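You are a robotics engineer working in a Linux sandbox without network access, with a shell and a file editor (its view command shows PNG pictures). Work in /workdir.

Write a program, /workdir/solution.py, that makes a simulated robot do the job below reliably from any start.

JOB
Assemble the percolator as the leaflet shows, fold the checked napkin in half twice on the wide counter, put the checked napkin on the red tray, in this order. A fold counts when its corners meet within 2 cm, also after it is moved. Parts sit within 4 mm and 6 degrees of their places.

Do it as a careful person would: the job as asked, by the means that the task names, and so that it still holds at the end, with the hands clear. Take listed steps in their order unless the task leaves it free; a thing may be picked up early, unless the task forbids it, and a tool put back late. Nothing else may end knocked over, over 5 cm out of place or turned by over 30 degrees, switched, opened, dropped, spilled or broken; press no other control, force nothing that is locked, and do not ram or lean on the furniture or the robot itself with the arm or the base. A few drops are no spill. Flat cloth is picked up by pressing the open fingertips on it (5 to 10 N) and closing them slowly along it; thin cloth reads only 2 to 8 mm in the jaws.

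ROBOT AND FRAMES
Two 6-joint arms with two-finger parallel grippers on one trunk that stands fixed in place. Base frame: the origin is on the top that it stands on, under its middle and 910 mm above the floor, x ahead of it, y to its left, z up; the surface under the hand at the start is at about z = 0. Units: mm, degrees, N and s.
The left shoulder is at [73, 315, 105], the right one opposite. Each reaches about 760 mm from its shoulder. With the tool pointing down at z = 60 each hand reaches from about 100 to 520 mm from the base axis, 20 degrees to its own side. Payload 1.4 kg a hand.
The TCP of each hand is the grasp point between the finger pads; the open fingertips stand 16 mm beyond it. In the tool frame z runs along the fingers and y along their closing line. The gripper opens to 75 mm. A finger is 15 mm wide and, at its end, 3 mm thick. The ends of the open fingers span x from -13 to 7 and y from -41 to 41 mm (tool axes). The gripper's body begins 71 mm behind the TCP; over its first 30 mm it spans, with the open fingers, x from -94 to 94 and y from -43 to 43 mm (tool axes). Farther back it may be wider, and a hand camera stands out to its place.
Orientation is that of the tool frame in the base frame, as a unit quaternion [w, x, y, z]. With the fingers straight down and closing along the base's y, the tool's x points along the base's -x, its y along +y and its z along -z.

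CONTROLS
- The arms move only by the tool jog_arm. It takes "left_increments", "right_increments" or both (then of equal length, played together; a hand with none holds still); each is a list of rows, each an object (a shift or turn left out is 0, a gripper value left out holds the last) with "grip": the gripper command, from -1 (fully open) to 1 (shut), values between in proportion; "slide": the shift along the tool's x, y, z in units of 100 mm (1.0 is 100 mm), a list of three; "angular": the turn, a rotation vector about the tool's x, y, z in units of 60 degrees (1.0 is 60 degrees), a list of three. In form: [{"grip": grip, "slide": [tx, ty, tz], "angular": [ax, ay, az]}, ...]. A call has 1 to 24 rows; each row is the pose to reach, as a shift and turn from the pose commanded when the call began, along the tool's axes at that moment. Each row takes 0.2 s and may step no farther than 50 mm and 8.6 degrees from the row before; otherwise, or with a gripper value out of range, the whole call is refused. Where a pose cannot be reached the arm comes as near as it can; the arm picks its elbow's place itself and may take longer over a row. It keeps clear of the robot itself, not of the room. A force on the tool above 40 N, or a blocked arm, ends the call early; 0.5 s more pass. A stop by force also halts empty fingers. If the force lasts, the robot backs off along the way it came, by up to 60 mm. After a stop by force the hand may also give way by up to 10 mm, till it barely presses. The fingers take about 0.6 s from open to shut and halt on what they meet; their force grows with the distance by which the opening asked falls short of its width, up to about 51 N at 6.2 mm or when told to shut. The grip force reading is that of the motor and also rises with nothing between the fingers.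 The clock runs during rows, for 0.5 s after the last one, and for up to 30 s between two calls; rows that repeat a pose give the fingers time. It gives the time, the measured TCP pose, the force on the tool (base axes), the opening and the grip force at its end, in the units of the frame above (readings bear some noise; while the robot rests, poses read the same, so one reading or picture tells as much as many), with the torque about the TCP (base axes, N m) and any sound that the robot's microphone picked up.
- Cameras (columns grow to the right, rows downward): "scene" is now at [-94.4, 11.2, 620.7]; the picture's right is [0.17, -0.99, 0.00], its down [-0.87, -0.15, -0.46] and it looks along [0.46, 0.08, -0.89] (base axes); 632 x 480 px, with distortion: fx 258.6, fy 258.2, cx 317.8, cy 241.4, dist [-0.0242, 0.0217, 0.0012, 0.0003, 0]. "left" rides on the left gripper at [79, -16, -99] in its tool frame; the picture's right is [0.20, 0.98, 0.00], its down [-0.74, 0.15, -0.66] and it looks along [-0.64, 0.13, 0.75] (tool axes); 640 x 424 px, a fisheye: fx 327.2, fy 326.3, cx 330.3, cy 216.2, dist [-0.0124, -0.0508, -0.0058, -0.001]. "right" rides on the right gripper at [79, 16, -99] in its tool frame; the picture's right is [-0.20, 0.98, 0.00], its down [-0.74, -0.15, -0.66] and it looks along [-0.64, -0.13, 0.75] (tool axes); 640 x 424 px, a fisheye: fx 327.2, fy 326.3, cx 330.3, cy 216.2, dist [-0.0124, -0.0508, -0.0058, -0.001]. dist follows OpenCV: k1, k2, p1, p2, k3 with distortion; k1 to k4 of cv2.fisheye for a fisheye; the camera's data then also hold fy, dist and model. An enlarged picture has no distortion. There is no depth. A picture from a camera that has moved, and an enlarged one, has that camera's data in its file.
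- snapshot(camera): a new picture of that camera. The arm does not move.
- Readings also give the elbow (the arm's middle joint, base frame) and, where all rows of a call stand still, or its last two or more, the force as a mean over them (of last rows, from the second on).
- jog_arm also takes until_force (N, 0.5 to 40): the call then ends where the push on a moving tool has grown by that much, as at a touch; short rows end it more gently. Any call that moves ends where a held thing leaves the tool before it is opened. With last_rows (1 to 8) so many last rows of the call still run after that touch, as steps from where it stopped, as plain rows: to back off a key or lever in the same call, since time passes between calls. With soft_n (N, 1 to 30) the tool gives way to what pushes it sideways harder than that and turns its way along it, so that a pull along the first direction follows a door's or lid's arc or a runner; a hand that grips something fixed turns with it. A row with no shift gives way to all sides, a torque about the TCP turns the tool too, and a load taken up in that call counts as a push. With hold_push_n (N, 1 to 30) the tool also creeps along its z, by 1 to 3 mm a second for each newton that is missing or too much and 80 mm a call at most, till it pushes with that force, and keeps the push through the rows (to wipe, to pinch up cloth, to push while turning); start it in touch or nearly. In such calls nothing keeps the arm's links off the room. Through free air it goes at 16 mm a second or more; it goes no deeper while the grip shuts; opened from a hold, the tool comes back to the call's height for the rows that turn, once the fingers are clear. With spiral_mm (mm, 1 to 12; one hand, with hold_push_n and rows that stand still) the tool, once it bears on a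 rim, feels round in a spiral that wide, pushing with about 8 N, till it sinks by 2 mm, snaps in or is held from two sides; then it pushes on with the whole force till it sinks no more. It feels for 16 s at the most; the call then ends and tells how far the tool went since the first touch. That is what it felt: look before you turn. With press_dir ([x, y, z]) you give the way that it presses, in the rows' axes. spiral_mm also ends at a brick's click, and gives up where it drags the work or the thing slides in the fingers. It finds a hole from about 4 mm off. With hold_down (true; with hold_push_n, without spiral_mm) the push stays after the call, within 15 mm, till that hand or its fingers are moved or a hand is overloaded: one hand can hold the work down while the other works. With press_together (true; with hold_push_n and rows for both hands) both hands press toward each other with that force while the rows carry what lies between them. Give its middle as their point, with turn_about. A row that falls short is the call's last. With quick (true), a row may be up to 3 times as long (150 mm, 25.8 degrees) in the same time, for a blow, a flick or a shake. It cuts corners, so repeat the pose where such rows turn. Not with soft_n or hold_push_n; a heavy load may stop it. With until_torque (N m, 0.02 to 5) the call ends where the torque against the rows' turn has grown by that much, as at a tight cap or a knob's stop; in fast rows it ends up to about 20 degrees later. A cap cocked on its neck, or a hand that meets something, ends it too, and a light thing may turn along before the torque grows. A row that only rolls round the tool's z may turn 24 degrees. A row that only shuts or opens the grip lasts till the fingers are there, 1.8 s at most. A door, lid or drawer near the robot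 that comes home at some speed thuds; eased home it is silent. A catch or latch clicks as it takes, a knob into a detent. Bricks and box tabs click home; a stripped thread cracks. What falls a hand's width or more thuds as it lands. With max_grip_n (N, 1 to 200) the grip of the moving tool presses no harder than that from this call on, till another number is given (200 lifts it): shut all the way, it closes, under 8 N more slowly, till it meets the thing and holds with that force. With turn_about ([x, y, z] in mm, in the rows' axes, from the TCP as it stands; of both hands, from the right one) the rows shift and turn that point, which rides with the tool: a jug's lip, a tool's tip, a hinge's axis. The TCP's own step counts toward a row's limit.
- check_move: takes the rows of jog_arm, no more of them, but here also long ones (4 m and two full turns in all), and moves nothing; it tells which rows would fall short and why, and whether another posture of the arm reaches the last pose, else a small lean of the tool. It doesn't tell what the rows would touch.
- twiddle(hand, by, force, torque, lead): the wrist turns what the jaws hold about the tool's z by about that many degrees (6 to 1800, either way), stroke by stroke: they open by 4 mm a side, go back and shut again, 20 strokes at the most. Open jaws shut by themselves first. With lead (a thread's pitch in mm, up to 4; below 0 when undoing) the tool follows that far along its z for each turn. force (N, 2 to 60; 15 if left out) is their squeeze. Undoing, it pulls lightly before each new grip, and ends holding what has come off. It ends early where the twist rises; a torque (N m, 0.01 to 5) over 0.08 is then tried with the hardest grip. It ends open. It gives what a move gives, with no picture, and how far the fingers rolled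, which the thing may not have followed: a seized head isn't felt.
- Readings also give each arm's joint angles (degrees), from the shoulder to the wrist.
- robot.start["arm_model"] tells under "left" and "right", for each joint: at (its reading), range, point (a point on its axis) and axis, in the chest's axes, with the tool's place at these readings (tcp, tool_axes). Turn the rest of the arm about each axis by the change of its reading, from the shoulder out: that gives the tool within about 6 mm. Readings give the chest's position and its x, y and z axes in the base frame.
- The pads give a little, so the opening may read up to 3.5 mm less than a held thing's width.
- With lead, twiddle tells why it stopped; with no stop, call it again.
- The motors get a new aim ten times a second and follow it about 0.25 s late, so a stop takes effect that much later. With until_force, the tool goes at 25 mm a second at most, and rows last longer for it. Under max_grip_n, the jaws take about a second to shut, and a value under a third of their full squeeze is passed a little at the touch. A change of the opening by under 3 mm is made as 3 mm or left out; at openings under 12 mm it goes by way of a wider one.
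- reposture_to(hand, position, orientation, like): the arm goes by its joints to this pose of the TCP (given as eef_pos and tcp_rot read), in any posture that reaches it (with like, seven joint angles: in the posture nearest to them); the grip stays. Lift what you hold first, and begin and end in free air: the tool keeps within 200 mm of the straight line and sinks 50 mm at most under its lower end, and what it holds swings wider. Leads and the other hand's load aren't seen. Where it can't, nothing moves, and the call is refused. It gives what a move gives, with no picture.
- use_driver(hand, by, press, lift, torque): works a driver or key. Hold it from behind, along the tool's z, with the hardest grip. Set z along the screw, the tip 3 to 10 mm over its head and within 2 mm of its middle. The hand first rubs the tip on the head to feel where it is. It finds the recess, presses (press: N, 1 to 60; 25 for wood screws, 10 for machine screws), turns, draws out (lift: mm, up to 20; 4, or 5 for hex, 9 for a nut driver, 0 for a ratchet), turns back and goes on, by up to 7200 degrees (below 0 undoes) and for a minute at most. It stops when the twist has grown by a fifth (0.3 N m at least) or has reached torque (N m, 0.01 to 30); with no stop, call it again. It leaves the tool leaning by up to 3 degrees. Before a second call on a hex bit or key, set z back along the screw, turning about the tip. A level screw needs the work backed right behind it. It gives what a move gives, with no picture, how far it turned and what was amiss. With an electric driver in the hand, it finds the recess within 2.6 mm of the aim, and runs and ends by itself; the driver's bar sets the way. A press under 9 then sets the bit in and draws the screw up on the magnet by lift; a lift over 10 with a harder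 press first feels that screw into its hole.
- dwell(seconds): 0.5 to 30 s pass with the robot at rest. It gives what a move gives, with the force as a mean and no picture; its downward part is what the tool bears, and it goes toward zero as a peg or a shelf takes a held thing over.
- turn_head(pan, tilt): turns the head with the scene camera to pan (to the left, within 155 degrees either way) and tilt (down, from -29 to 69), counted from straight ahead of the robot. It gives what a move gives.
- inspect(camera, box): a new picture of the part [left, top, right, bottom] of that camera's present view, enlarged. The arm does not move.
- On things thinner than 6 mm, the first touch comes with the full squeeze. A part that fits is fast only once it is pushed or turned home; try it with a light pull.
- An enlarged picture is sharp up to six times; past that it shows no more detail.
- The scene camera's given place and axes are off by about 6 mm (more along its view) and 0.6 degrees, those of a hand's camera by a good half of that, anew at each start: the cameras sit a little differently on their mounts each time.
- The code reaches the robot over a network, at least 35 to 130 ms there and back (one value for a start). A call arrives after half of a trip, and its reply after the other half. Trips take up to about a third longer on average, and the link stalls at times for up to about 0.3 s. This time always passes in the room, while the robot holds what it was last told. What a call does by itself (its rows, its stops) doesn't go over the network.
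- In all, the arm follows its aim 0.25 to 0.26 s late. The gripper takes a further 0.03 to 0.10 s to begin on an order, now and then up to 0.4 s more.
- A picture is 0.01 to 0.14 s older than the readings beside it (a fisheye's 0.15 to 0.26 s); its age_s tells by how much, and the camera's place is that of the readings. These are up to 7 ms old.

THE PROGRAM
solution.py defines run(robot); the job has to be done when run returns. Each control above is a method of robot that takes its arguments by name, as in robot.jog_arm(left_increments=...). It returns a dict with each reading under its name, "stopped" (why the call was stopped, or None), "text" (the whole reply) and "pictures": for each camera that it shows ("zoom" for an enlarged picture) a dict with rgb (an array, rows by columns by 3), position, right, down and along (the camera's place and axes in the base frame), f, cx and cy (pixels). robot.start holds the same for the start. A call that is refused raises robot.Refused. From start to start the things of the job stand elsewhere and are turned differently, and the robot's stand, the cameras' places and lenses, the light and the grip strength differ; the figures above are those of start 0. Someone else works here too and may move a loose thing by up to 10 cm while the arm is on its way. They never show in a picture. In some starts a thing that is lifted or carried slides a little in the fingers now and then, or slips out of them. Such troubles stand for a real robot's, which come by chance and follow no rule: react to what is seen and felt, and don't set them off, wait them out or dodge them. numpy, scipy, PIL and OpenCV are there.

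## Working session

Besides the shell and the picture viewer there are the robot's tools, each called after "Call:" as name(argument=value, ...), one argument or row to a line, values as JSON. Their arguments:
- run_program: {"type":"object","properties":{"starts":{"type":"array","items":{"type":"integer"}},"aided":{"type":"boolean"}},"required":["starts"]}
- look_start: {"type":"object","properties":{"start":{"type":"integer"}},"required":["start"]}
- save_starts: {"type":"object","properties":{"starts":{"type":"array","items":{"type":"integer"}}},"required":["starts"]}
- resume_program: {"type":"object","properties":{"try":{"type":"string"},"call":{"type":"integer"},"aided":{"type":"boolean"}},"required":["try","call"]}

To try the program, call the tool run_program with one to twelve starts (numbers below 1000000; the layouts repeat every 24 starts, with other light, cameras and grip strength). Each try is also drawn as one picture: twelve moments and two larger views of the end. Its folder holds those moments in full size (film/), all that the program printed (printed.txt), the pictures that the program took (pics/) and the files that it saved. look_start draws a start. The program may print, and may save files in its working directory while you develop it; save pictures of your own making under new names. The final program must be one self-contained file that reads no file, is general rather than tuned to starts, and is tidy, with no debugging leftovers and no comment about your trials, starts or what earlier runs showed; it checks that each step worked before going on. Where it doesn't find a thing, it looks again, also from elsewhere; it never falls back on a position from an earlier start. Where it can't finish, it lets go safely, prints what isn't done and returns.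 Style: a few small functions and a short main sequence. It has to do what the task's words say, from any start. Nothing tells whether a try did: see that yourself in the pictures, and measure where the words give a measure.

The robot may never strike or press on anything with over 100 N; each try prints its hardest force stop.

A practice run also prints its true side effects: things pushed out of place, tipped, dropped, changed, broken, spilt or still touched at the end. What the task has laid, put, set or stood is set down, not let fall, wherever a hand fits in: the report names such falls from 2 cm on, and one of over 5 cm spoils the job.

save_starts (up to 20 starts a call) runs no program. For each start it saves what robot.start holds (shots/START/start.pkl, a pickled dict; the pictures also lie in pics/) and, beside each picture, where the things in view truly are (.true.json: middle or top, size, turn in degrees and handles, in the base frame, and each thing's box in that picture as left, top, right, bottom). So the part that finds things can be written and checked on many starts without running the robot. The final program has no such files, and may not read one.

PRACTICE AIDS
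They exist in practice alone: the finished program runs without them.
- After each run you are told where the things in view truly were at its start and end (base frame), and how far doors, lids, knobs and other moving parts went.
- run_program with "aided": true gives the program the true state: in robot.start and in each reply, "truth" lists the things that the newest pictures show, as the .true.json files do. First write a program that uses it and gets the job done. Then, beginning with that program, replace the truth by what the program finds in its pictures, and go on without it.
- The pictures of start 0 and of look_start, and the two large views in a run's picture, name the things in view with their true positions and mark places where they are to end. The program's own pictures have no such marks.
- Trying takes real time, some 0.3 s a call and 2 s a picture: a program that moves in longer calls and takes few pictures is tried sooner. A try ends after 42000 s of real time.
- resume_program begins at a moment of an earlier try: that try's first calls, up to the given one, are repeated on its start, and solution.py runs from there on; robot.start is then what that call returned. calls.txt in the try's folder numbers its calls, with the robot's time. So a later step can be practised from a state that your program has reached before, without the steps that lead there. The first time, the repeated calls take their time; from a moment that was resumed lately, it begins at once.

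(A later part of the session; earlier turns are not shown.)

```bash
cd /workdir && wc -l dev/src/*.py && ls runs | tail -15 && cat dev/src/f_folding.py
```

```text
  198 dev/src/a_geometry.py
  285 dev/src/b_robot.py
  168 dev/src/c_parts.py
  253 dev/src/d_assembly.py
  142 dev/src/e_cloth_vision.py
  463 dev/src/f_folding.py
  150 dev/src/g_delivery.py
   22 dev/src/z_main.py
 1681 total
154_start155
155_start155
156_start155
157_start156
157_start157
157_start158
157_start159
157_start160
157_start161
157_start162
157_start163
157_start164
157_start165
157_start166
157_start167
# ---------------------------------------------------------------- handling the napkin

PRESS = 9  # the force of the fingertips on the cloth
LEVEL = -1  # the tilt at which both fingers bear about alike once they press
LANDING = 275  # x of the fingertips when they have laid a fold down
ON_CLOTH = lattice(range(-30, 26, 5), [LEVEL], [0])
IN_AIR = lattice(range(-30, 51, 5), range(-10, 61, 10), [0])
AT_CORNER = {'left': lattice((25, 35), [-7.5], (40, 50)), 'right': lattice((0, 10), [-6.3], [-35])}
BITE, SCRAPE = {'left': 38, 'right': 46}, 10  # the opening and the force with which a corner is scraped up
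LYING = np.array([177, 164])  # how long the lying half looks on its right and left side when the corners will meet
LIFT, INSET = 130, 2  # where the fingertips hold a corner: over the counter while the crease forms, and in from the side
SIDE = 343  # of the open napkin
AMPLE = 22  # room for a hand


def slanted(arm, p, forward, lean, tilt, swing):
    """The pose with the tips at p that closes along `forward` turned by the swing, tilts that way and leans inward."""
    yaw = heading(forward) + swing
    return tilted(tips_at(p, yaw - 90 * arm.sign, lean), towards(yaw), tilt)


def upper_side(T):
    """The way from the lower finger of a tilted hand to the upper one."""
    return T[:3, 1] * np.sign(T[2, 1])


def plan_hands(points, forward, wishes, stances, posts):
    """For both hands, the stances (lean, tilt, skew) nearest to the wished ones that leave them room; and that room."""
    rooms, bodies, costs = [], [], []
    for arm, p in points.items():
        room, body = zip(*(arm.clearance(slanted(arm, p, forward, *stance), posts) for stance in stances))
        rooms.append(np.array(room))
        bodies.append(np.array(body))
        costs.append(np.sum(((stances - wishes[arm]) / [20, 15, 12]) ** 2, 1) + 0.5 * np.maximum(15 - rooms[-1], 0))
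    a, b = bodies[0][:, None, :, None], bodies[1][:, None]
    apart = np.min(norm(a[..., :3] - b[..., :3]) - a[..., 3] - b[..., 3], (2, 3))
    i, j = np.unravel_index(np.argmin(costs[0][:, None] + costs[1] + 0.5 * np.maximum(30 - apart, 0)), apart.shape)
    return dict(zip(points, stances[[i, j]])), min(rooms[0][i], rooms[1][j], apart[i, j])


def roomiest(arm, poses, posts):
    """The room that the hand has in the best of the poses, earlier ones preferred, and the index of that one."""
    best = (-np.inf, 0)
    for i, T in enumerate(poses):
        if best[0] < AMPLE - i:
            best = max(best, (min(arm.clearance(T, posts)[0], AMPLE) - i, i))
    return best


def motion(centre, move, angle):
    """A level motion that turns things about the centre and shifts them."""
    return rigid(about_z(angle), centre + move) @ rigid(p=-centre)


def oblong_room(poses, half, posts):
    """The room between the posts and an oblong with these half sides at the poses (x, y, heading)."""
    room = np.inf
    for place, radius, _ in posts:
        d = (place[0] - poses[..., 0] + 1j * (place[1] - poses[..., 1])) * np.exp(-1j * np.radians(poses[..., 2]))
        dx, dy = np.abs(d.real) - half[0], np.abs(d.imag) - half[1]
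        room = np.minimum(room, np.hypot(np.maximum(dx, 0), np.maximum(dy, 0)) + np.minimum(np.maximum(dx, dy), 0) - radius)
    return room


class Napkin:
    """Where the napkin lies, and the ways of sliding it."""

    def __init__(self, rig):
        self.rig = rig
        self.posts = self.seen = self.rim = self.corners = None

    def look(self, near=None):
        """Find the napkin, on the counter's right part or near a given place."""
        self.seen = overview(self.rig, COUNTER if near is None else plane(near - 200, near + 200, 1, 2))
        self.rim = silhouette(self.seen)
        self.corners = corners_of(self.rim)
        self.C = report(self)  # dbg
        if near is not None and norm(self.middle - near) > 70:
            self.look(self.middle)

    def survey(self, near=None):
        """Begin a step with the hands clear, and with a new look at the napkin and at what stands round it."""
        self.rig.withdraw()
        self.look(near)
        self.posts, self.rig.on_cloth = obstacles(self.rig), True

    @property
    def folds(self):
        """How often the napkin is folded, by its size."""
        errors = np.abs(np.sort(self.sides) - SIDE / np.array([[1, 1], [2, 1], [2, 2]])).max(1)
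        if errors.min() > 40:
            raise Trouble('the napkin does not lie flat and square')
        return errors.argmin()

    @property
    def middle(self):
        return self.corners.mean(0)

    @property
    def forward(self):
        near_left, near_right, far_right, far_left = self.corners
        return unit(far_left - near_left + far_right - near_right)

    @property
    def sides(self):
        """The napkin's lengths away from the robot and across."""
        edges = norm(self.corners - np.roll(self.corners, 1, 0))
        return np.array([edges[::2].mean(), edges[1::2].mean()])

    @property
    def barriers(self):
        """The posts that the lying napkin can run into."""
        bases = [(arm.base + [0, y, 0], 50 - abs(y) / 4, 0) for arm in self.rig.arms for y in (-65, 0, 65)]
        return self.posts[:1] + self.posts[-3:] + bases

    def edge(self, p, way):
        """The point where the napkin ends, going that way from p."""
        offsets = self.rim - p
        reach = offsets[np.abs(offsets @ np.cross(way, UP)) < 25] @ way
        return p + way * np.median(reach[reach > 0])

    def check(self, arms, sigma):
        if not all(calibrate(arm, self.seen, sigma) for arm in arms):
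            raise Trouble('the napkin is not where it was seen')

    def approach(self, arm, p, yaws, motions, width, force):
        """Press the open fingers on the cloth at p, in the pose that leaves the hand most room during the motions."""
        rig, poses = self.rig, [tips_at(p, yaw, lean) for yaw in yaws for lean in (0, -15, 15, -30, 30)]
        rooms = [min(arm.clearance(M @ T, self.posts)[0] for M in [np.eye(4), rigid(p=UP * 30), *motions]) for T in poses]
        best = np.argmax(np.minimum(rooms, 20) - [60 * T[2, 2] - 0.02 * arm.solve(T)[1] for T in poses])
        say('  approach', arm.side, p[:2], yaws[best // 5], best % 5, rooms[best])  # dbg
        if rooms[best] < -10:
            raise Trouble('there is no room for the hand')
        rig.go({arm: arm.swing(arm.raised(poses[best], 210))}, width=width)
        rig.go({arm: arm.raised(poses[best], 110)})
        self.check([arm], 3)
        rig.go({arm: arm.raised(poses[best], 55)}, step=25)
        rig.settle({arm: shift(poses[best], UP * 22)}, 2, step=25)
        rig.touch(arm, p[2] + 1, force, 10)

    def slide(self, arm, p, motions, yaws=np.arange(0, 360, 15)):
        """Press on the cloth at p and take it through the motions; its layers keep their places on each other."""
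        self.approach(arm, p, yaws, motions[::-3], 75, PRESS)
        arm.log = []  # dbg
        first = arm.pose
        for M in [*motions, motions[-1]]:
            self.rig.level([arm], PRESS)
            step = motion(arm.tip, (apply(M @ first, TIP) - arm.tip) * FLAT, np.degrees(gap(arm.pose, M @ first)[5]))
            self.rig.go({arm: step @ arm.pose}, 12, 5, hold_push_n=PRESS, press_dir=downward(arm), hold_down=True)
        say('  slid', (gap(first, arm.pose) * [1, 1, 1, 57, 57, 57])[[0, 1, 5]].round(), len(arm.log))  # dbg
        self.rig.go({arm: shift(arm.pose, UP * 45)}, step=15)
        self.rig.rise(arm, 200)

    def arrange(self, half, twist, hands, places, cost):
        """Slide the napkin to a place (x, y, heading) of low cost where each hand has room in one of its poses on it."""
        def worth(place):
            T = rigid(about_z(place[2]), place * FLAT)
            room = min(oblong_room(place, half, self.barriers) + 20, AMPLE)
            for arm, poses in hands.items():
                room = min(room, roomiest(arm, T @ poses, self.posts)[0]) if room > -20 else room
            return room - cost(place)

        goal = max(places, key=worth)
        for margin in (8, 12, 16, 24, 32):
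            length, width = self.sides
            now = at_height(self.middle, heading(self.forward) + 90 * (length < 0.75 * width))
            say('arr', *now.round().astype(int), round(worth(now)), '>', *goal.astype(int), round(worth(goal)))  # dbg
            if worth(now) > worth(goal) - margin:
                return
            change = goal - now + UP * twist * np.clip((goal - now)[2] / 3, -1, 1)
            motions = [motion(self.middle, step * FLAT, step[2]) for step in np.linspace(0, change, int(norm(change) / 11) + 3)[1:]]
            self.slide(self.rig.right, self.middle, motions, now[2] + (np.arange(0, 360, 30) if half[0] == half[1] else np.array([90, 270, 290])))
            self.look()
        raise Trouble('the napkin does not slide to where there is room')


class Folding:
    """Folds the napkin by pinching it up along its middle with both hands and laying it down doubled."""

    def __init__(self, napkin):
        self.rig, self.napkin = napkin.rig, napkin

    def grips(self):
        """The points near the middle of the left and right edge at which the hands pinch."""
        napkin = self.napkin
        across = np.cross(UP, napkin.forward)
        return {arm: napkin.edge(napkin.middle, across * arm.sign) - across * arm.sign * 16 for arm in self.rig.arms}

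    def route(self, grips, forward, stances, steps):
        """The hands' poses at each step (ahead, height, tilt) from the grip points, each planned from the one before."""
        paths = {arm: [] for arm in grips}
        for ahead, height, tilts in steps:
            points = {arm: p + forward * ahead + UP * height for arm, p in grips.items()}
            wishes = {arm: (stances[arm][0], tilt, 0) for arm, tilt in zip(grips, np.broadcast_to(tilts, 2))}
            stances, room = plan_hands(points, forward, wishes, IN_AIR, self.napkin.posts)
            if room < 8: say('  tight', ahead, height, *stances.values(), room)  # dbg
            for arm in grips:
                paths[arm].append(slanted(arm, points[arm], forward, *stances[arm]))
        return paths

    def descend(self, grips, stances, opening):
        """Bring the open hands just over the grip points, checking on the way that they see the napkin where it was."""
        rig, forward = self.rig, self.napkin.forward
        paths = self.route(grips, forward, stances, [(0, 80, 0), (0, 130, 0), (0, 240, 30)])
        low = {arm: slanted(arm, grips[arm], forward, *stances[arm]) for arm in grips}
        rig.go({arm: arm.swing(path[2]) for arm, path in paths.items()}, width=75)
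        rig.go({arm: path[1] for arm, path in paths.items()})
        for arm in grips:
            if not arm.mount.any():
                arm.find_mount()
        self.napkin.check(grips, 0.5)
        rig.go({arm: [paths[arm][0], shift(low[arm], UP * 30)] for arm in grips}, step=25, width=opening)
        self.napkin.check(grips, 0.5)
        rig.settle({arm: shift(T, UP * 10) for arm, T in low.items()}, 1.2, step=25)
        return low

    def pinch(self, opening, press_till):
        """Press the fingertips on the cloth, gather a ridge between them, and shut them on it."""
        rig, arms = self.rig, self.rig.arms
        for arm in arms:
            arm.log = []  # dbg
            rig.touch(arm, 0, PRESS, 8, hold_down=True)
        for width in range(opening - 12, max(press_till, 12) - 1, -12):
            rig.level(arms, PRESS)
            for arm in arms: arm.log.append(0)  # dbg
            rig.jog(dict.fromkeys(arms, [jog_row(np.eye(4), width + more) for more in (8, 4, 0, 0)]),
                    hold_push_n=PRESS, press_dir=downward(*arms), hold_down=True)
        say('level', *[str(a.log).replace(',', '') for a in arms]); [close(a, 'o') for a in arms]  # dbg
        if press_till:
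            for arm in arms:
                rig.push(arm, 1, 10)
        options = {} if press_till else dict(hold_push_n=PRESS, press_dir=downward(*arms))
        while not rig.jog(dict.fromkeys(arms, [jog_row(np.eye(4), 0)] * 3), **options):
            pass
        say('pinch', *[arm.width for arm in arms])  # dbg
        if min(arm.width for arm in arms) < 1:
            raise Trouble('the fingers catch no cloth')

    def touch_down(self):
        """Feel for the lying cloth, as the hands' heights are not known well where they lay it down."""
        for arm in self.rig.arms:
            self.rig.touch(arm, 3, 2, 6)

    def let_go(self, forward, stances):
        """Raise the upper fingers of the tilted hands off the cloth, and draw the lower ones out from under it."""
        rig = self.rig
        opened = {arm: shift(arm.pose, 18 * upper_side(arm.pose)) for arm in rig.arms}
        rig.go(opened, step=8, width=38)
        close(rig.right, 'e')  # dbg
        clear = {arm: apply(T, TIP) - 25 * unit(T[:3, 2] * FLAT) for arm, T in opened.items()}
        rig.go(self.route(clear, forward, stances, [(0, 10, 45), (-10, 30, 45), (20, 145, 45)]), step=15)

    def landing(self):
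        """The place between the pot and the microwave where a fold is laid down."""
        pot, (wall, radius, _) = self.napkin.posts[0][0], self.napkin.posts[-1]
        return np.array([LANDING, min((pot[1] - 44 + wall[1] + radius) / 2, -150), 0])

    def first_fold(self):
        """Pinch the napkin up along its middle till both halves hang, and lay it down doubled."""
        rig, napkin, hang = self.rig, self.napkin, SIDE / 2 - 10
        hands = {arm: [slanted(arm, [0, arm.sign * 155, 0], towards(0), lean, LEVEL, 0) for lean in (-25, -15, 0, 10, 20)] for arm in rig.arms}
        now = at_height(napkin.middle, heading(napkin.forward))
        napkin.arrange((175, 175), 14, hands, now + lattice(range(-120, 21, 20), range(-75, 46, 15), (0, -10, 10)),
                       lambda place: norm((place - now) * [0.06, 0.06, 0.5]))
        keep(rig)  # dbg
        grips, forward = self.grips(), napkin.forward
        stances, room = plan_hands(grips, forward, dict.fromkeys(grips, (0, LEVEL, 0)), ON_CLOTH, napkin.posts)
        say('stances', *stances.values(), room)  # dbg
        low = self.descend(grips, stances, 50)
        self.pinch(50, 26)
        apart = {arm: np.cross(UP, forward) * arm.sign * 4 for arm in grips}
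        grips = {arm: p + apart[arm] for arm, p in grips.items()}
        rig.go({arm: shift(T, UP * 55 + apart[arm]) for arm, T in low.items()}, step=15)
        rig.go(self.route(grips, forward, stances, [(0, 70, 0), (0, 110, 10), (0, hang + 20, 30)]), step=15)
        half = norm(np.subtract(*grips.values())) / 2
        ends = {arm: self.landing() + [0, arm.sign * half, 0] for arm in grips}
        steps = [(hang + 45, hang + 20, 40), (hang + 25, hang, 40), (hang - 20, hang - 20, 40), (hang - 60, hang - 52, 40), (10, 20, 45), (0, 13, 45)]
        paths = self.route(ends, towards(0), stances, steps)
        rig.go({arm: path[0] for arm, path in paths.items()}, step=15)
        rig.go({arm: path[1:] for arm, path in paths.items()}, step=15)
        self.touch_down()
        rig.settle({arm: path[-1] for arm, path in paths.items()}, 2.5, step=10)
        self.let_go(towards(0), stances)

    def second_fold(self):
        """Turn the doubled napkin lengthwise, take its far corners, draw it out a little, and lay them on the near ones."""
        rig, napkin, arms = self.rig, self.napkin, self.rig.arms[::-1]
        hands = {arm: [slanted(arm, [160, arm.sign * 75, 0], towards(0), *stance) for stance in AT_CORNER[arm.side]] for arm in arms}
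        napkin.arrange((175, 88), 5, hands, lattice((280, 295, 310), range(-260, -110, 10), (0, 8, 16, 24)),
                       lambda place: norm((place - self.landing() - [20, 25, 0]) * [0.3, 0.05, 0.4]))
        keep(rig)  # dbg
        grips = {arm: Corner(napkin, arm, corner).take() for arm, corner in zip(arms, napkin.corners[2:])}
        rel(napkin, 'held', rig.right.tip, rig.left.tip); keep(rig, 'held', napkin.corners, napkin.C, napkin.posts, FIRST, list(grips.values()))  # dbg
        Flip(self, grips).run()

    def fold(self, number):
        """Make the first or the second fold, unless it is there already, and check it."""
        self.napkin.survey()
        if self.napkin.folds < number:
            (self.first_fold, self.second_fold)[self.napkin.folds]()
            self.napkin.look()
        if self.napkin.folds < number:
            raise Trouble('the fold has not formed')


class Flip:
    """Turns the far half over by its held corners. Where the crease forms decides whether the corners meet."""

    def __init__(self, folding, grips):
        self.folding, self.rig, self.grips = folding, folding.rig, grips
        self.forward, self.stances = folding.napkin.forward, dict.fromkeys(grips, (30, 0, 0))
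        self.corner = folding.napkin.corners[1] + self.forward * 130  # the loose corner of the lying half
        self.span = norm(np.subtract(*grips.values()))
        self.slack = np.array([0.0, 6.0])  # by how much the right and the left hand keep inside the usual arc

    def look(self, within):
        """Follow the lying half's loose corner, and tell where the crease's ends are if they show."""
        middle = self.corner + about_z(45) @ self.forward * 120
        view = self.rig.scene(middle[0] + np.array([-150, 130]), middle[1] + np.array([-150, 150]))
        seen = layers(view, plane(middle - 180, middle + 180, 1, 1))
        rim, ways = silhouette(seen, 0.03), [about_z(angle) @ self.forward for angle in (-145, -40, 40)]
        corner, *crease = (p if stands_free(seen, p := outermost(rim, way), way) else p * np.nan for way in ways)
        if norm(corner - self.corner) < within:
            self.corner = corner
        warp(self, view, crease, self.excess(crease))  # dbg
        return crease

    def excess(self, crease):
        """How much too long the lying half is on the right and on the left; a hidden end is taken to be like the other."""
        sides = crease - self.corner
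        excess = sides @ (unit(sides[0]) if np.isfinite(sides).all() else self.forward) - LYING
        known = np.abs(excess) < 45
        return np.where(known, excess, excess[known].sum())

    def lead(self, steps):
        """Take the held corners through the steps (ahead of the lying corner, height, tilt)."""
        left, paths = np.cross(UP, self.forward), {arm: [] for arm in self.grips}
        for step in steps:
            inward = unit(self.forward * (SIDE / 2 - step[0]) - UP * (step[1] - 15))
            ends = self.corner + left * INSET + [0 * UP, left * self.span + UP * 8] + np.outer(self.slack, inward)
            for arm, path in self.folding.route(dict(zip(paths, ends)), self.forward, self.stances, [step]).items():
                paths[arm] += path
        self.rig.go(paths, step=12)
        self.rig.settle({arm: path[-1] for arm, path in paths.items()}, 3, step=12)

    def draw_out(self):
        """Drag the napkin forward by its raised end. The nearer that brings the other end, the deeper the grips are."""
        closer = {arm: p - np.cross(UP, self.forward) * arm.sign * 4 for arm, p in self.grips.items()}
        self.rig.go(self.folding.route(closer, self.forward, self.stances, [(-10, 60, 20), (15, 100, 30), (58, LIFT - 4, 40)]), step=12)
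        self.look(100)
        return np.clip(252 - (self.rig.right.tip - self.corner) @ self.forward, -5, 25)

    def turn_over(self):
        self.lead([(160, LIFT, 30)])
        self.look(50)
        self.lead([(112, 100, 30), (75, 65, 40)])
        seen_from_afar = self.corner
        with suppress(Trouble):
            self.corner = corner_seen(self.rig.right, self.corner, about_z(-145) @ self.forward, 25)
        self.lead([(42, 34, 40), (20, 15, (20, 40))])
        self.corner = seen_from_afar
        return self.excess(self.look(25))

    def run(self):
        depth = self.draw_out()
        self.slack, self.span = self.slack + 0.6 * depth - 3, self.span - 0.7 * max(depth, 0)
        for attempt in range(3):
            excess = self.turn_over()
            if attempt == 2 or max(abs(excess[0]), abs(excess[1] - excess[0]) / 2) < 10 + 2 * attempt:
                break
            self.lead([(75, 65, 30), (160, LIFT - 10, 30)])
            self.slack = self.slack - np.clip(excess * [0.7, 0.5], -12, 12)
            self.lead([(230, LIFT - 10, 30), (262 - depth + self.slack[0], LIFT, 40)])
        self.span -= 5 + 0.4 * depth
        self.lead([(19, 15, 40)])
        rig = self.rig; hand(rig.right, 'd'); hand(rig.left, 'd'); say('lay', *LOG); rel(self.folding.napkin, 'down', rig.right.tip); keep(rig, 'down', self.forward)  # dbg
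        self.folding.let_go(self.forward, self.stances)


class Corner:
    """A far corner of the doubled napkin, and the hand that takes it."""

    def __init__(self, napkin, arm, place):
        self.rig, self.napkin, self.arm, self.place = napkin.rig, napkin, arm, place
        self.bite, stances = BITE[arm.side], AT_CORNER[arm.side]
        room, best = roomiest(arm, [slanted(arm, place - napkin.forward * 12, napkin.forward, *stance) for stance in stances], napkin.posts)
        if room < 0:
            raise Trouble('there is no room for the hand')
        self.stance = stances[best]
        self.out = about_z(self.stance[2]) @ napkin.forward

    def pose(self, distance, z):
        """The hand's pose at the height z, with the open outer finger that far beyond the corner."""
        p = self.place + self.out * (distance - self.bite / 2)
        return self.arm.raised(slanted(self.arm, p, self.napkin.forward, *self.stance), z)

    @property
    def slope(self):
        """The tilt that the hand really has; it nears zero as the inner finger comes down on the cloth."""
        closing = self.arm.pose[:3, 1]
        return np.degrees(np.arcsin(closing[2] * np.sign(closing @ self.out)))

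    def locate(self):
        """Find the counter's height and the corner's place from close by."""
        rig, arm = self.rig, self.arm
        rig.go({arm: self.pose(15, 45)}, step=10, width=self.bite)
        self.place = corner_seen(arm, self.place, self.out, 40)
        rig.settle({arm: self.pose(15, 18)}, 3, step=15)
        rig.touch(arm, 0, 4, 8)
        self.place = corner_seen(arm, self.place, self.out, 40)
        if rig.robot.truth and arm is rig.right: FIRST.setdefault('map', (self.place - nap(rig)[0][0]) * FLAT)  # dbg
        rig.go({arm: shift(arm.pose, UP * 25)}, step=10)
        return self.place

    def drag(self, distances, widths):
        arm = self.arm
        rows = [jog_row(inv(arm.pose) @ shift(arm.pose, -self.out * d), width) for d, width in zip(distances, widths)]
        self.rig.jog({arm: rows}, hold_push_n=SCRAPE, press_dir=downward(arm), hold_down=True)

    def scrape(self):
        """Sweep the corner into the jaws. The soft wrist, bent by the drag, keeps the outer finger under both layers."""
        rig, arm = self.rig, self.arm
        rig.settle({arm: self.pose(5, 8)}, step=10)
        rig.push(arm, SCRAPE, 6, hold_down=True)
        start = arm.tip
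        self.log = [round((start - self.place) @ self.out + self.bite / 2), round((start - self.place) @ np.cross(UP, self.out))]; note = lambda: self.log.append((round(10 * self.slope), round((start - arm.tip) @ self.out)))  # dbg
        for _ in range(10):
            if (start - arm.tip) @ self.out < (3 if self.slope > -3.7 else 14):
                self.drag((3, 6, 9), [None] * 3)
        note(); close(arm, 'a' if arm is rig.right else 'A')  # dbg
        self.drag(np.arange(1, 7) * 1.5, self.bite - np.arange(1, 7) * 4)
        note(); close(arm, 'b' if arm is rig.right else 'B')  # dbg
        rig.jaws(arm, 0, 0)

    def is_held(self):
        """Lift the corner and look whether a layer has stayed behind."""
        rig, arm = self.rig, self.arm
        rig.go({arm: shift(arm.pose, UP * 35 + self.out * 20)}, step=10)
        rig.go({arm: self.pose(-35, 50)}, step=10)
        rim = silhouette(layers(arm.look(), plane(self.place - 90, self.place + 90, 1, 1)), 0.05)
        cleared = (self.place - outermost(rim, self.out)) @ self.out
        say('scrape', arm.side[0], str(self.log).replace(' ', ''), arm.width, round(cleared), ints(in_tool(self.napkin)) * (arm is rig.right)); close(arm, 'c' if arm is rig.right else 'C')  # dbg
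        return arm.width > 0.5 and cleared > (27 if arm is rig.left else 32)

    def take(self):
        """Get hold of the corner with all its layers, lean the hand out of the other's way, and tell where it is."""
        rig, arm = self.rig, self.arm
        rig.go({arm: arm.swing(self.pose(15, 220))}, width=self.bite)
        rig.go({arm: self.pose(15, 120)})
        calibrate(arm, self.napkin.seen, 2)
        home = self.locate()
        for _ in range(5):
            self.scrape()
            if self.is_held():
                self.place, self.stance = home, (30, 0, self.stance[2] / 2)
                rig.go({arm: self.pose(-9, 20)}, step=10)
                return home - self.out * 20
            rig.go({arm: self.pose(-11, 8)}, step=8)
            self.stance = self.stance * [1, 0, 1] + [0, max(self.stance[1], -6.5), 0]
            self.locate()
        raise Trouble('the fingers do not catch the corner')
```

```bash
cd /workdir && cat dev/src/a_geometry.py dev/src/b_robot.py
```

```text
"""Assemble the percolator, fold the checked napkin twice and lay it on the red tray."""
import os, pickle  # dbg
import re
from collections import namedtuple
from contextlib import suppress

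import cv2
import numpy as np
from scipy.ndimage import grey_erosion, uniform_filter1d
from scipy.spatial.transform import Rotation

UP = np.array([0.0, 0.0, 1.0])
FLAT = np.array([1.0, 1.0, 0.0])


class Trouble(Exception):
    """A step went wrong in a way that may be worth another attempt."""


def attempt(step, *arguments, tries):
    """Do a step, beginning it anew after trouble."""
    for left in reversed(range(tries)):
        try:
            return step(*arguments)
        except Trouble as trouble:
            say('TROUBLE', step.__name__, trouble)  # dbg
            if not left:
                raise
            print(f'Trying again: {trouble}')


QUIET = [0]  # dbg
def say(*a):  # dbg
    with np.printoptions(precision=1, suppress=True, linewidth=200), open('asm.txt' if QUIET[0] else 'out.txt', 'a') as f:  # dbg
        print(' '.join(' '.join(f'{x:.2f}' if isinstance(x, (float, np.floating)) else str(x) for x in a).split()), file=f)  # dbg
# ---------------------------------------------------------------- geometry

def rigid(R=np.eye(3), p=(0, 0, 0)):
    T = np.eye(4)
    T[:3, :3], T[:3, 3] = R, p
    return T


def inv(T):
    return rigid(T[:3, :3].T, -T[:3, :3].T @ T[:3, 3])


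def apply(T, points):
    return np.asarray(points, float) @ T[:3, :3].T + T[:3, 3]


def rotvec(v):
    return Rotation.from_rotvec(v).as_matrix()


def turn_of(R):
    return Rotation.from_matrix(R).as_rotvec()


def about_z(degrees):
    return rotvec(UP * np.radians(degrees))


def norm(v):
    return np.linalg.norm(v, axis=-1)


def unit(v):
    return np.asarray(v, float) / np.linalg.norm(v)


def heading(v):
    return np.degrees(np.arctan2(v[1], v[0]))


def towards(degrees):
    return about_z(degrees)[:, 0]


def at_height(p, z):
    return np.array([p[0], p[1], z], float)


def shift(T, d):
    return rigid(T[:3, :3], T[:3, 3] + d)


def gap(A, B):
    """Shift and turn (base axes) that lead from pose A to pose B."""
    return np.r_[B[:3, 3] - A[:3, 3], turn_of(B[:3, :3] @ A[:3, :3].T)]


def nudge(T, d):
    return rigid(rotvec(d[3:]) @ T[:3, :3], T[:3, 3] + d[:3])


def line(A, B, step):
    d = gap(A, B)
    n = int(norm(d[:3]) / step) + 1
    return [nudge(A, d * (i + 1) / n) for i in range(n)]


def crossing(rays):
    """The point nearest to the rays, each given by two points."""
    across = [np.eye(3) - np.outer(unit(b - a), unit(b - a)) for a, b in rays]
    return np.linalg.solve(sum(across), sum(P @ a for P, (a, _) in zip(across, rays)))


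def circle(centre, radius, n=24):
    a = np.linspace(0, 2 * np.pi, n, endpoint=False)
    return np.asarray(centre, float) + radius * np.c_[np.cos(a), np.sin(a), 0 * a]


def lattice(*axes):
    return np.array(np.meshgrid(*axes, indexing='ij'), float).reshape(len(axes), -1).T


def plane(lo, hi, z, res):
    x, y = np.meshgrid(np.arange(lo[0], hi[0], res), np.arange(lo[1], hi[1], res), indexing='ij')
    return np.dstack([x, y, 0 * x + z])


TIP = np.array([-3.0, 0.0, 16.0])  # between the fingertips, in the tool frame


def tips_at(p, yaw, lean=0):
    """Tool pose with the fingertips at p, pointing down but leaning towards yaw."""
    R = Rotation.from_euler('ZY', [yaw, 180 - lean], degrees=True).as_matrix()
    return rigid(R, np.asarray(p, float) - R @ TIP)


def tilted(T, way, degrees):
    """The tool pose T, turned about its fingertips so that it points more that way."""
    R = rotvec(np.cross(way, UP) * np.radians(degrees)) @ T[:3, :3]
    return rigid(R, apply(T, TIP) - R @ TIP)


# ---------------------------------------------------------------- pictures

def sample(image, uv):
    """The image's values at the pixels uv; NaN outside it."""
    uv = np.asarray(uv, np.float32)
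    return cv2.remap(image, uv[..., 0], uv[..., 1], cv2.INTER_LINEAR,
                     borderMode=cv2.BORDER_CONSTANT, borderValue=(np.nan,) * 4)


def blur(image, sigma):
    return cv2.GaussianBlur(image.astype(np.float32), (0, 0), sigma)


class View:
    """A picture with its camera, and a mask of what is hidden by the hand or its load."""

    def __init__(self, picture):
        self.rgb = picture['rgb'].astype(np.float32)
        self.hidden = np.zeros(self.rgb.shape[:2], np.uint8)
        self.f = np.array([picture['f'], picture.get('fy', picture['f'])])
        self.centre = np.array([picture['cx'], picture['cy']])
        self.model, self.k = picture.get('model'), picture.get('dist')
        axes = np.array([picture['right'], picture['down'], picture['along']]).T
        self.pose = rigid(Rotation.from_matrix(axes).as_matrix(), picture['position'])

    @property
    def eye(self):
        return self.pose[:3, 3]

    def pixels(self, points):
        c, k = (np.asarray(points, float) - self.eye) @ self.pose[:3, :3], self.k
        if self.model == 'fisheye':
            r = np.hypot(c[..., 0], c[..., 1]) + 1e-9
            t = np.arctan2(r, c[..., 2])
            xy = c[..., :2] * (t * np.polyval([*k[::-1], 1], np.minimum(t, 1.3) ** 2) / r)[..., None]
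        else:
            xy = c[..., :2] / np.maximum(c[..., 2:], 1e-3)
            if self.model == 'radial':
                r2 = np.sum(xy * xy, -1, keepdims=True)
                p = np.array([k[3], k[2]])
                xy = xy * (np.polyval([k[4], k[1], k[0], 1], r2) + 2 * (xy @ p)[..., None]) + p * r2
        return xy * self.f + self.centre

    def box(self, points):
        """The part of the picture that holds these points."""
        uv, size = self.pixels(points), np.array(self.rgb.shape[1::-1])
        lo = np.clip(uv.min(0), 0, size - 60)
        return [int(u) for u in (*lo, *np.clip(uv.max(0), lo + 60, size))]

    def hide(self, points):
        hull = cv2.convexHull(np.clip(self.pixels(points), -3000, 3000).astype(np.int32))
        cv2.fillConvexPoly(self.hidden, hull, 1)

    def top_down(self, grid):
        """The colours at the points of a level grid; NaN where they aren't seen."""
        image = sample(np.where(self.hidden[..., None] > 0, np.float32('nan'), self.rgb), self.pixels(grid))
        d = grid - self.eye
        image[(-d[..., 2] < 0.25 * norm(d)) | (d @ self.pose[:3, 2] < 0.45 * norm(d))] = np.nan
        return image


# ---------------------------------------------------------------- the robot

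JOINTS = [0, 1, 3, 4, 5, 6]  # the joints that move
DRIFT = np.diag(np.r_[np.full(6, np.radians(0.15)), 2, 2, 2] ** 2)
FINGER = np.array([(x, y, z) for z, xs, ys in ((17.5, (7, -9), (-1, 3.5)), (-45, (8, -60), (-1.5, 20)))
                   for x in xs for y in ys])
FINGER_OUTLINES = [  # (y, z) of the open fingers' edges as the left camera sees them against the tool's plane x = 0
    np.array([(-53.9, -23.2), (-46.9, -4.7), (-44.4, 10.3), (-42.4, 23.3), (-40.9, 24.1),
              (-39.4, 23.3), (-36.7, 10.3), (-34.9, -4.7), (-33.7, -23.2)]),
    np.array([(27, -23.2), (30.7, -4.7), (35, 11.5), (41, 22.8), (43.2, 24.8),
              (44.7, 23.5), (46.7, 11.5), (49.7, -4.7), (57, -21.2)])]
WRIST = np.array([-44, 0, -178])
HAND_BALLS = np.array([(-15, 22, -25, 24), (-15, -22, -25, 24), (-20, 34, -72, 26), (-20, -34, -72, 26),
                       (-68, 32, -74, 26), (-68, -32, -74, 26), (-50, 0, -110, 42), (30, 0, -120, 15), (80, 0, -114, 32)], float)


def read_pose(reply, side):
    w, x, y, z = reply[side + '_tcp_rot']
    return rigid(Rotation.from_quat([x, y, z, w]).as_matrix(), reply[side + '_eef_pos'])


class Arm:
    """One arm. Its true pose is the read one with joint offsets and a shift that are learnt from pictures."""

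    def __init__(self, rig, side):
        start = rig.robot.start
        model, chest = start['arm_model'][side], np.array(start['chest position'])
        self.rig, self.side, self.sign = rig, side, 1 if side == 'left' else -1
        self.zero, self.limits = np.radians(model['at'])[JOINTS], np.radians(model['range'])[JOINTS]
        self.points = np.array(model['point'])[JOINTS] + chest
        self.axes = np.array([unit(model['axis'][j]) for j in JOINTS])
        self.tool = rigid(Rotation.from_matrix(np.array(model['tool_axes']).T).as_matrix(), model['tcp'] + chest)
        self.base = self.points[0] * FLAT
        self.log = []  # dbg
        self.lens = View(start['pictures'][side])
        self.camera = inv(read_pose(start, side)) @ self.lens.pose
        self.offsets, self.bias, self.mount = np.zeros(6), np.zeros(3), np.zeros(3)
        self.cov = np.diag(np.r_[np.radians([1.5, 2, 2, 4, 3, 4]), 8, 8, 3] ** 2)

    def chain(self, q):
        """The tool's pose, its Jacobian and the joints' places at the angles q."""
        T, axes, points = np.eye(4), [], []
        for axis, point, angle in zip(self.axes, self.points, q - self.zero):
            axes.append(T[:3, :3] @ axis)
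            points.append(apply(T, point))
            R = rotvec(axis * angle)
            T = T @ rigid(R, point - R @ point)
        T = T @ self.tool
        return T, np.c_[np.cross(axes, T[:3, 3] - points), axes].T, np.array(points)

    def invert(self, T, q):
        weight = np.array([1, 1, 1, 200, 200, 200])
        for _ in range(40):
            now, J, _ = self.chain(q)
            e, J = gap(now, T) * weight, J * weight[:, None]
            if np.abs(e).max() < 0.05:
                break
            dq = np.linalg.solve(J.T @ J + 25 * np.eye(6), J.T @ e)
            q = q + dq * min(1, 0.4 / np.abs(dq).max())
        return q, np.abs(e).max() < 0.5

    def solve(self, T):
        """The joint readings for the true pose T, and the degrees they have to spare."""
        q, found = self.invert(shift(T, -self.bias), np.radians([self.bearing(T[:3, 3]), 25, 80, 70, 90, 0]))
        q = q - self.offsets
        return q, np.degrees(min(*(q - self.limits[:, 0]), *(self.limits[:, 1] - q))) if found else -99

    def update(self, reply):
        self.read, self.width = read_pose(reply, self.side), reply[self.side + '_width']
        self.moment = np.array(reply[self.side + '_moment'])
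        self.q = self.invert(self.read, np.radians(reply[self.side + '_joint angles'])[JOINTS])[0]

    @property
    def pose(self):
        return shift(self.chain(self.q + self.offsets)[0], self.bias)

    @property
    def tip(self):
        return apply(self.pose, TIP)

    def bearing(self, p):
        return heading(p - self.base)

    def raised(self, T, z):
        """The pose T with its tips at the height z, leaning outward by as much more as the joints need."""
        p = at_height(apply(T, TIP), z)
        for angle in np.arange(0, 90, 2):
            pose = tilted(shift(T, p - apply(T, TIP)), towards(self.bearing(p)), angle)
            if self.solve(pose)[1] > 3:
                return pose
        raise Trouble(f'the {self.side} hand cannot reach {np.round(p)}')

    def swing(self, goal):
        """A path to the goal that curves round the arm's base."""
        ends = [(self.bearing(T[:3, 3]), norm((T[:3, 3] - self.base)[:2]), T[2, 3]) for T in (self.pose, goal)]
        first, last = (about_z(-end[0]) @ T[:3, :3] for end, T in zip(ends, (self.pose, goal)))
        turn = turn_of(last @ first.T)
        return [rigid(about_z(a) @ rotvec(turn * i / 4) @ first, self.base + r * towards(a) + UP * z)
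                for i, (a, r, z) in enumerate(np.linspace(*ends, 5))][1:]

    def clearance(self, T, posts=()):
        """The room (mm) between the hand at T and its own arm or the posts (place, radius, top), and the hand as balls."""
        q, spare = self.solve(T)
        _, J, (_, shoulder, elbow, *wrist, _) = self.chain(q)
        balls = np.vstack([apply(T, HAND_BALLS[:, :3]), *wrist, apply(T, WRIST) + 60 * J[3:, 4]])
        radii = np.r_[HAND_BALLS[:, 3], 45, 42, 38]
        link = elbow - shoulder
        along = np.clip((balls - shoulder) @ link / (link @ link), 0, 1)
        room = [norm(balls - shoulder - along[:, None] * link) - 36, np.r_[999, 999, balls[2:, 2]]]
        for place, radius, top in (*posts, (self.base, 58, 150)):
            room.append(np.hypot(np.maximum(norm((balls - place)[:, :2]) - radius, 0), np.maximum(balls[:, 2] - top, 0)))
        return min(np.min(room - radii), 3 * spare) if spare > 2 else spare - 100, np.c_[balls, radii]

    def sensitivity(self, p):
        """How the place and turn of the hand at the point p depend on the offsets and the shift."""
        T, J, _ = self.chain(self.q + self.offsets)
        J[:3] += np.cross(J[3:].T, p - T[:3, 3]).T
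        return np.c_[J, np.eye(6, 3)]

    def learn(self, p, error, sigma):
        """Kalman update with the seen error of the hand's place and turn at the point p."""
        H, cov = self.sensitivity(p), self.cov + DRIFT
        gain = cov @ H.T @ np.linalg.inv(H @ cov @ H.T + np.diag(sigma) ** 2)
        step = gain @ error
        self.offsets, self.bias, self.cov = self.offsets + step[:6], self.bias + step[6:], cov - gain @ H @ cov

    def learn_height(self, p, z, sigma):
        self.learn(p, [0, 0, z - p[2], 0, 0, 0], [99, 99, sigma, 1, 1, 1])

    def look(self, points=None):
        """A picture of the hand's camera, enlarged on the points if there are any."""
        robot = self.rig.robot
        self.lens.pose = self.pose @ shift(self.camera, self.mount)
        if points is None:
            view = View(robot.snapshot(camera=self.side)['pictures'][self.side])
        else:
            view = View(robot.inspect(camera=self.side, box=self.lens.box(points))['pictures']['zoom'])
        view.pose = self.pose @ shift(inv(self.read) @ view.pose, self.mount)
        for sign in (-1, 1):
            view.hide(apply(self.pose, (FINGER + [0, self.width / 2, 0]) * [1, sign, 1]))
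        return view

    def find_mount(self):
        """Work out where the camera sits from where it shows the fully open fingers."""
        view, mirror = self.look(), np.array([1, self.sign, 1])
        grid = np.roll(plane((-75, -45), (75, 40), 0, 0.25), 1, -1) * mirror
        image = np.sqrt(np.nan_to_num(sample(view.rgb, view.pixels(apply(self.pose, grid)))))
        gy, gz = np.gradient(cv2.GaussianBlur(image, (0, 0), 1.5), axis=(0, 1))
        eye, rows, values = apply(inv(self.pose), view.eye), [], []
        for outline in FINGER_OUTLINES:
            score = 0
            for a, b in zip(outline, outline[1:]):
                t = unit(b - a)
                edge = np.sqrt(norm(gy * t[1] - gz * t[0])) - 0.5 * np.sqrt(norm(gy * t[0] + gz * t[1]))
                for i, j in np.round((np.linspace(a, b, 10)[1:-1] + [75, 45]) * 4).astype(int):
                    score = score + edge[i - 48:i + 49, j - 48:j + 49]
            seen = np.array(np.unravel_index(cv2.GaussianBlur(score, (0, 0), 1).argmax(), score.shape)) / 4 - 12
            ray = unit(np.r_[0, outline[4] + seen] * mirror - eye)
            rows.append(np.eye(3) - np.outer(ray, ray))
            values.append(rows[-1] @ (np.r_[0, outline[4]] * mirror - eye))
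        A, b = np.vstack(rows), np.concatenate(values)
        move = np.linalg.solve(A.T @ A + 0.0025 * np.eye(3), A.T @ b)
        say('mount', self.side, move, np.abs(A @ move - b).max())  # dbg
        if np.abs(A @ move - b).max() > 0.8:
            return False
        self.mount = self.mount + move
        return True


class Rig:
    """Both arms and the scene camera."""

    def __init__(self, robot):
        self.robot, self.clicked, self.on_cloth = robot, False, False
        self.arms = self.left, self.right = Arm(self, 'left'), Arm(self, 'right')
        self.lens = View(robot.start['pictures']['scene'])
        for arm in self.arms:
            arm.update(robot.start)

    def jog(self, rows, **options):
        """Play the rows, and tell whether all of them ran. Cloth that springs off the pads merely ends the call."""
        try:
            reply = self.robot.jog_arm(**{arm.side + '_increments': r for arm, r in rows.items()}, **options)
        except self.robot.Refused as refusal:
            say('REFUSED', str(refusal)[:200])  # dbg
            raise Trouble(str(refusal))
        for arm in self.arms:
            arm.update(reply)
        self.clicked |= bool(re.search('^heard.*(snap|click)', reply['text'], re.MULTILINE))
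        notes = [l[:230] for l in reply['text'].split('\n') if 'reach' in l or 'leant' in l or l.startswith('heard')]  # dbg
        if reply['stopped'] or notes: say('NOTE', str(reply['stopped'])[:130], notes)  # dbg
        if reply['stopped'] and not (self.on_cloth and 'left the tool' in reply['stopped']):
            raise Trouble(reply['stopped'])
        return not reply['stopped']

    def go(self, paths, step=40, turn=8, width=None, **options):
        """Lead the arms together through their true poses, by at most `step` mm and `turn` degrees a row."""
        arms = list(paths)
        origin = now = [arm.read for arm in arms]
        rows, stages = [], list(zip(*(path if isinstance(path, list) else [path] for path in paths.values())))
        for goals in stages:
            gaps = np.array([gap(T, arm.chain(arm.solve(goal)[0])[0]) for arm, T, goal in zip(arms, now, goals)])
            n = int(max(*norm(gaps[:, :3]) / step, *np.degrees(norm(gaps[:, 3:])) / turn)) + 1
            rows += [[nudge(T, d * (i + 1) / n) for T, d in zip(now, gaps)] for i in range(n)]
            now = rows[-1]
        while rows:
            batch = {arm: [jog_row(inv(origin[k]) @ row[k], width) for row in rows[:24]] for k, arm in enumerate(arms)}
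            if self.jog(batch, **options):
                origin, rows = rows[:24][-1], rows[24:]
            else:
                passed = np.argmin([norm(gap(arms[0].pose, goals[0])) for goals in stages])
                return self.go(dict(zip(arms, map(list, zip(*stages[passed:])))), step, turn, width, **options)

    def settle(self, goals, tolerance=1.5, **options):
        """Go to the goals, and make up for what the soft joints fall short by."""
        self.go(goals, **options)
        for _ in range(2):
            short = {arm: T for arm, T in goals.items()
                     if norm(gap(arm.pose, T) * [1, 1, 1, 100, 100, 100]) > tolerance}
            if short:
                self.go(short)

    def jaws(self, arm, *widths):
        self.jog({arm: [jog_row(np.eye(4), width) for width in widths]})

    def push(self, arm, force, rows, **options):
        """Press straight down with that force for so many rows."""
        self.jog({arm: [jog_row(np.eye(4), None)] * rows}, hold_push_n=force, press_dir=downward(arm), **options)

    def level(self, arms, force):
        """Rock the open, pressing hands till the fingertips of each bear about alike."""
        for arm in list(arms) * 8:
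            axis = unit(np.cross(arm.pose[:3, 1], UP))
            excess = arm.moment @ axis / max(force * arm.width / 2000, 0.2)
            if abs(excess) > 0.4:
                arm.log.append(round(100 * arm.moment @ axis))  # dbg
                goal = tilted(arm.pose, np.cross(UP, axis), np.clip(excess * abs(excess), -0.6, 0.6))
                self.jog({arm: [jog_row(inv(arm.pose) @ goal, None)] * 2},
                         hold_push_n=force, press_dir=downward(arm), hold_down=True)

    def touch(self, arm, z, force=3, rows=5, **options):
        """Lower the fingertips on to a surface at the height z, and learn the hand's height from it."""
        self.push(arm, force, rows, **options)
        corners = apply(arm.pose, lattice((-8, 6), (-arm.width / 2, arm.width / 2), [16]))
        say('  touch', arm.side, corners[:, 2].min() - z)  # dbg
        arm.learn_height(corners[corners[:, 2].argmin()], z, 0.3)

    def rise(self, arm, z):
        """Take the hand straight up to the height z, leaning it as far as that needs."""
        if arm.tip[2] < z:
            self.go({arm: [arm.raised(arm.pose, h) for h in np.linspace(arm.tip[2], z, 4)[1:]]}, step=25)

    def withdraw(self):
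        """Lower any cloth that is held, let go, and take the hands up."""
        holding = [arm for arm in self.arms if self.on_cloth and 0.5 < arm.width < 12 and arm.tip[2] > 20]
        with suppress(Trouble):
            self.go({arm: arm.raised(arm.pose, 18) for arm in holding}, step=10)
        for arm in self.arms:
            with suppress(Trouble):
                if arm.width < 30:
                    self.jaws(arm, *[arm.width + 15] * 2)
            attempt(self.rise, arm, 200, tries=3)

    def park(self):
        """Hold the hands high, out of the scene camera's way."""
        goals = {arm: tips_at(arm.base + [280, 0, 375], 0, 70) for arm in self.arms}
        self.go({arm: arm.swing(T) for arm, T in goals.items() if norm(gap(arm.pose, T)[:3]) > 30}, step=45)

    def scene(self, xs, ys, zs=(0,)):
        """An enlarged picture of the scene camera that holds this region."""
        return View(self.robot.inspect(camera='scene', box=self.lens.box(lattice(xs, ys, zs)))['pictures']['zoom'])


def downward(*arms):
    """The way down in the tools' axes."""
    return unit(-sum(arm.pose[2, :3] for arm in arms)).tolist()


def jog_row(T, width):
    row = {'slide': (T[:3, 3] / 100).tolist(), 'angular': (np.degrees(turn_of(T[:3, :3])) / 60).tolist()}
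    if width is not None:
        row['grip'] = float(1 - 2 * width / 75)
    return row
```

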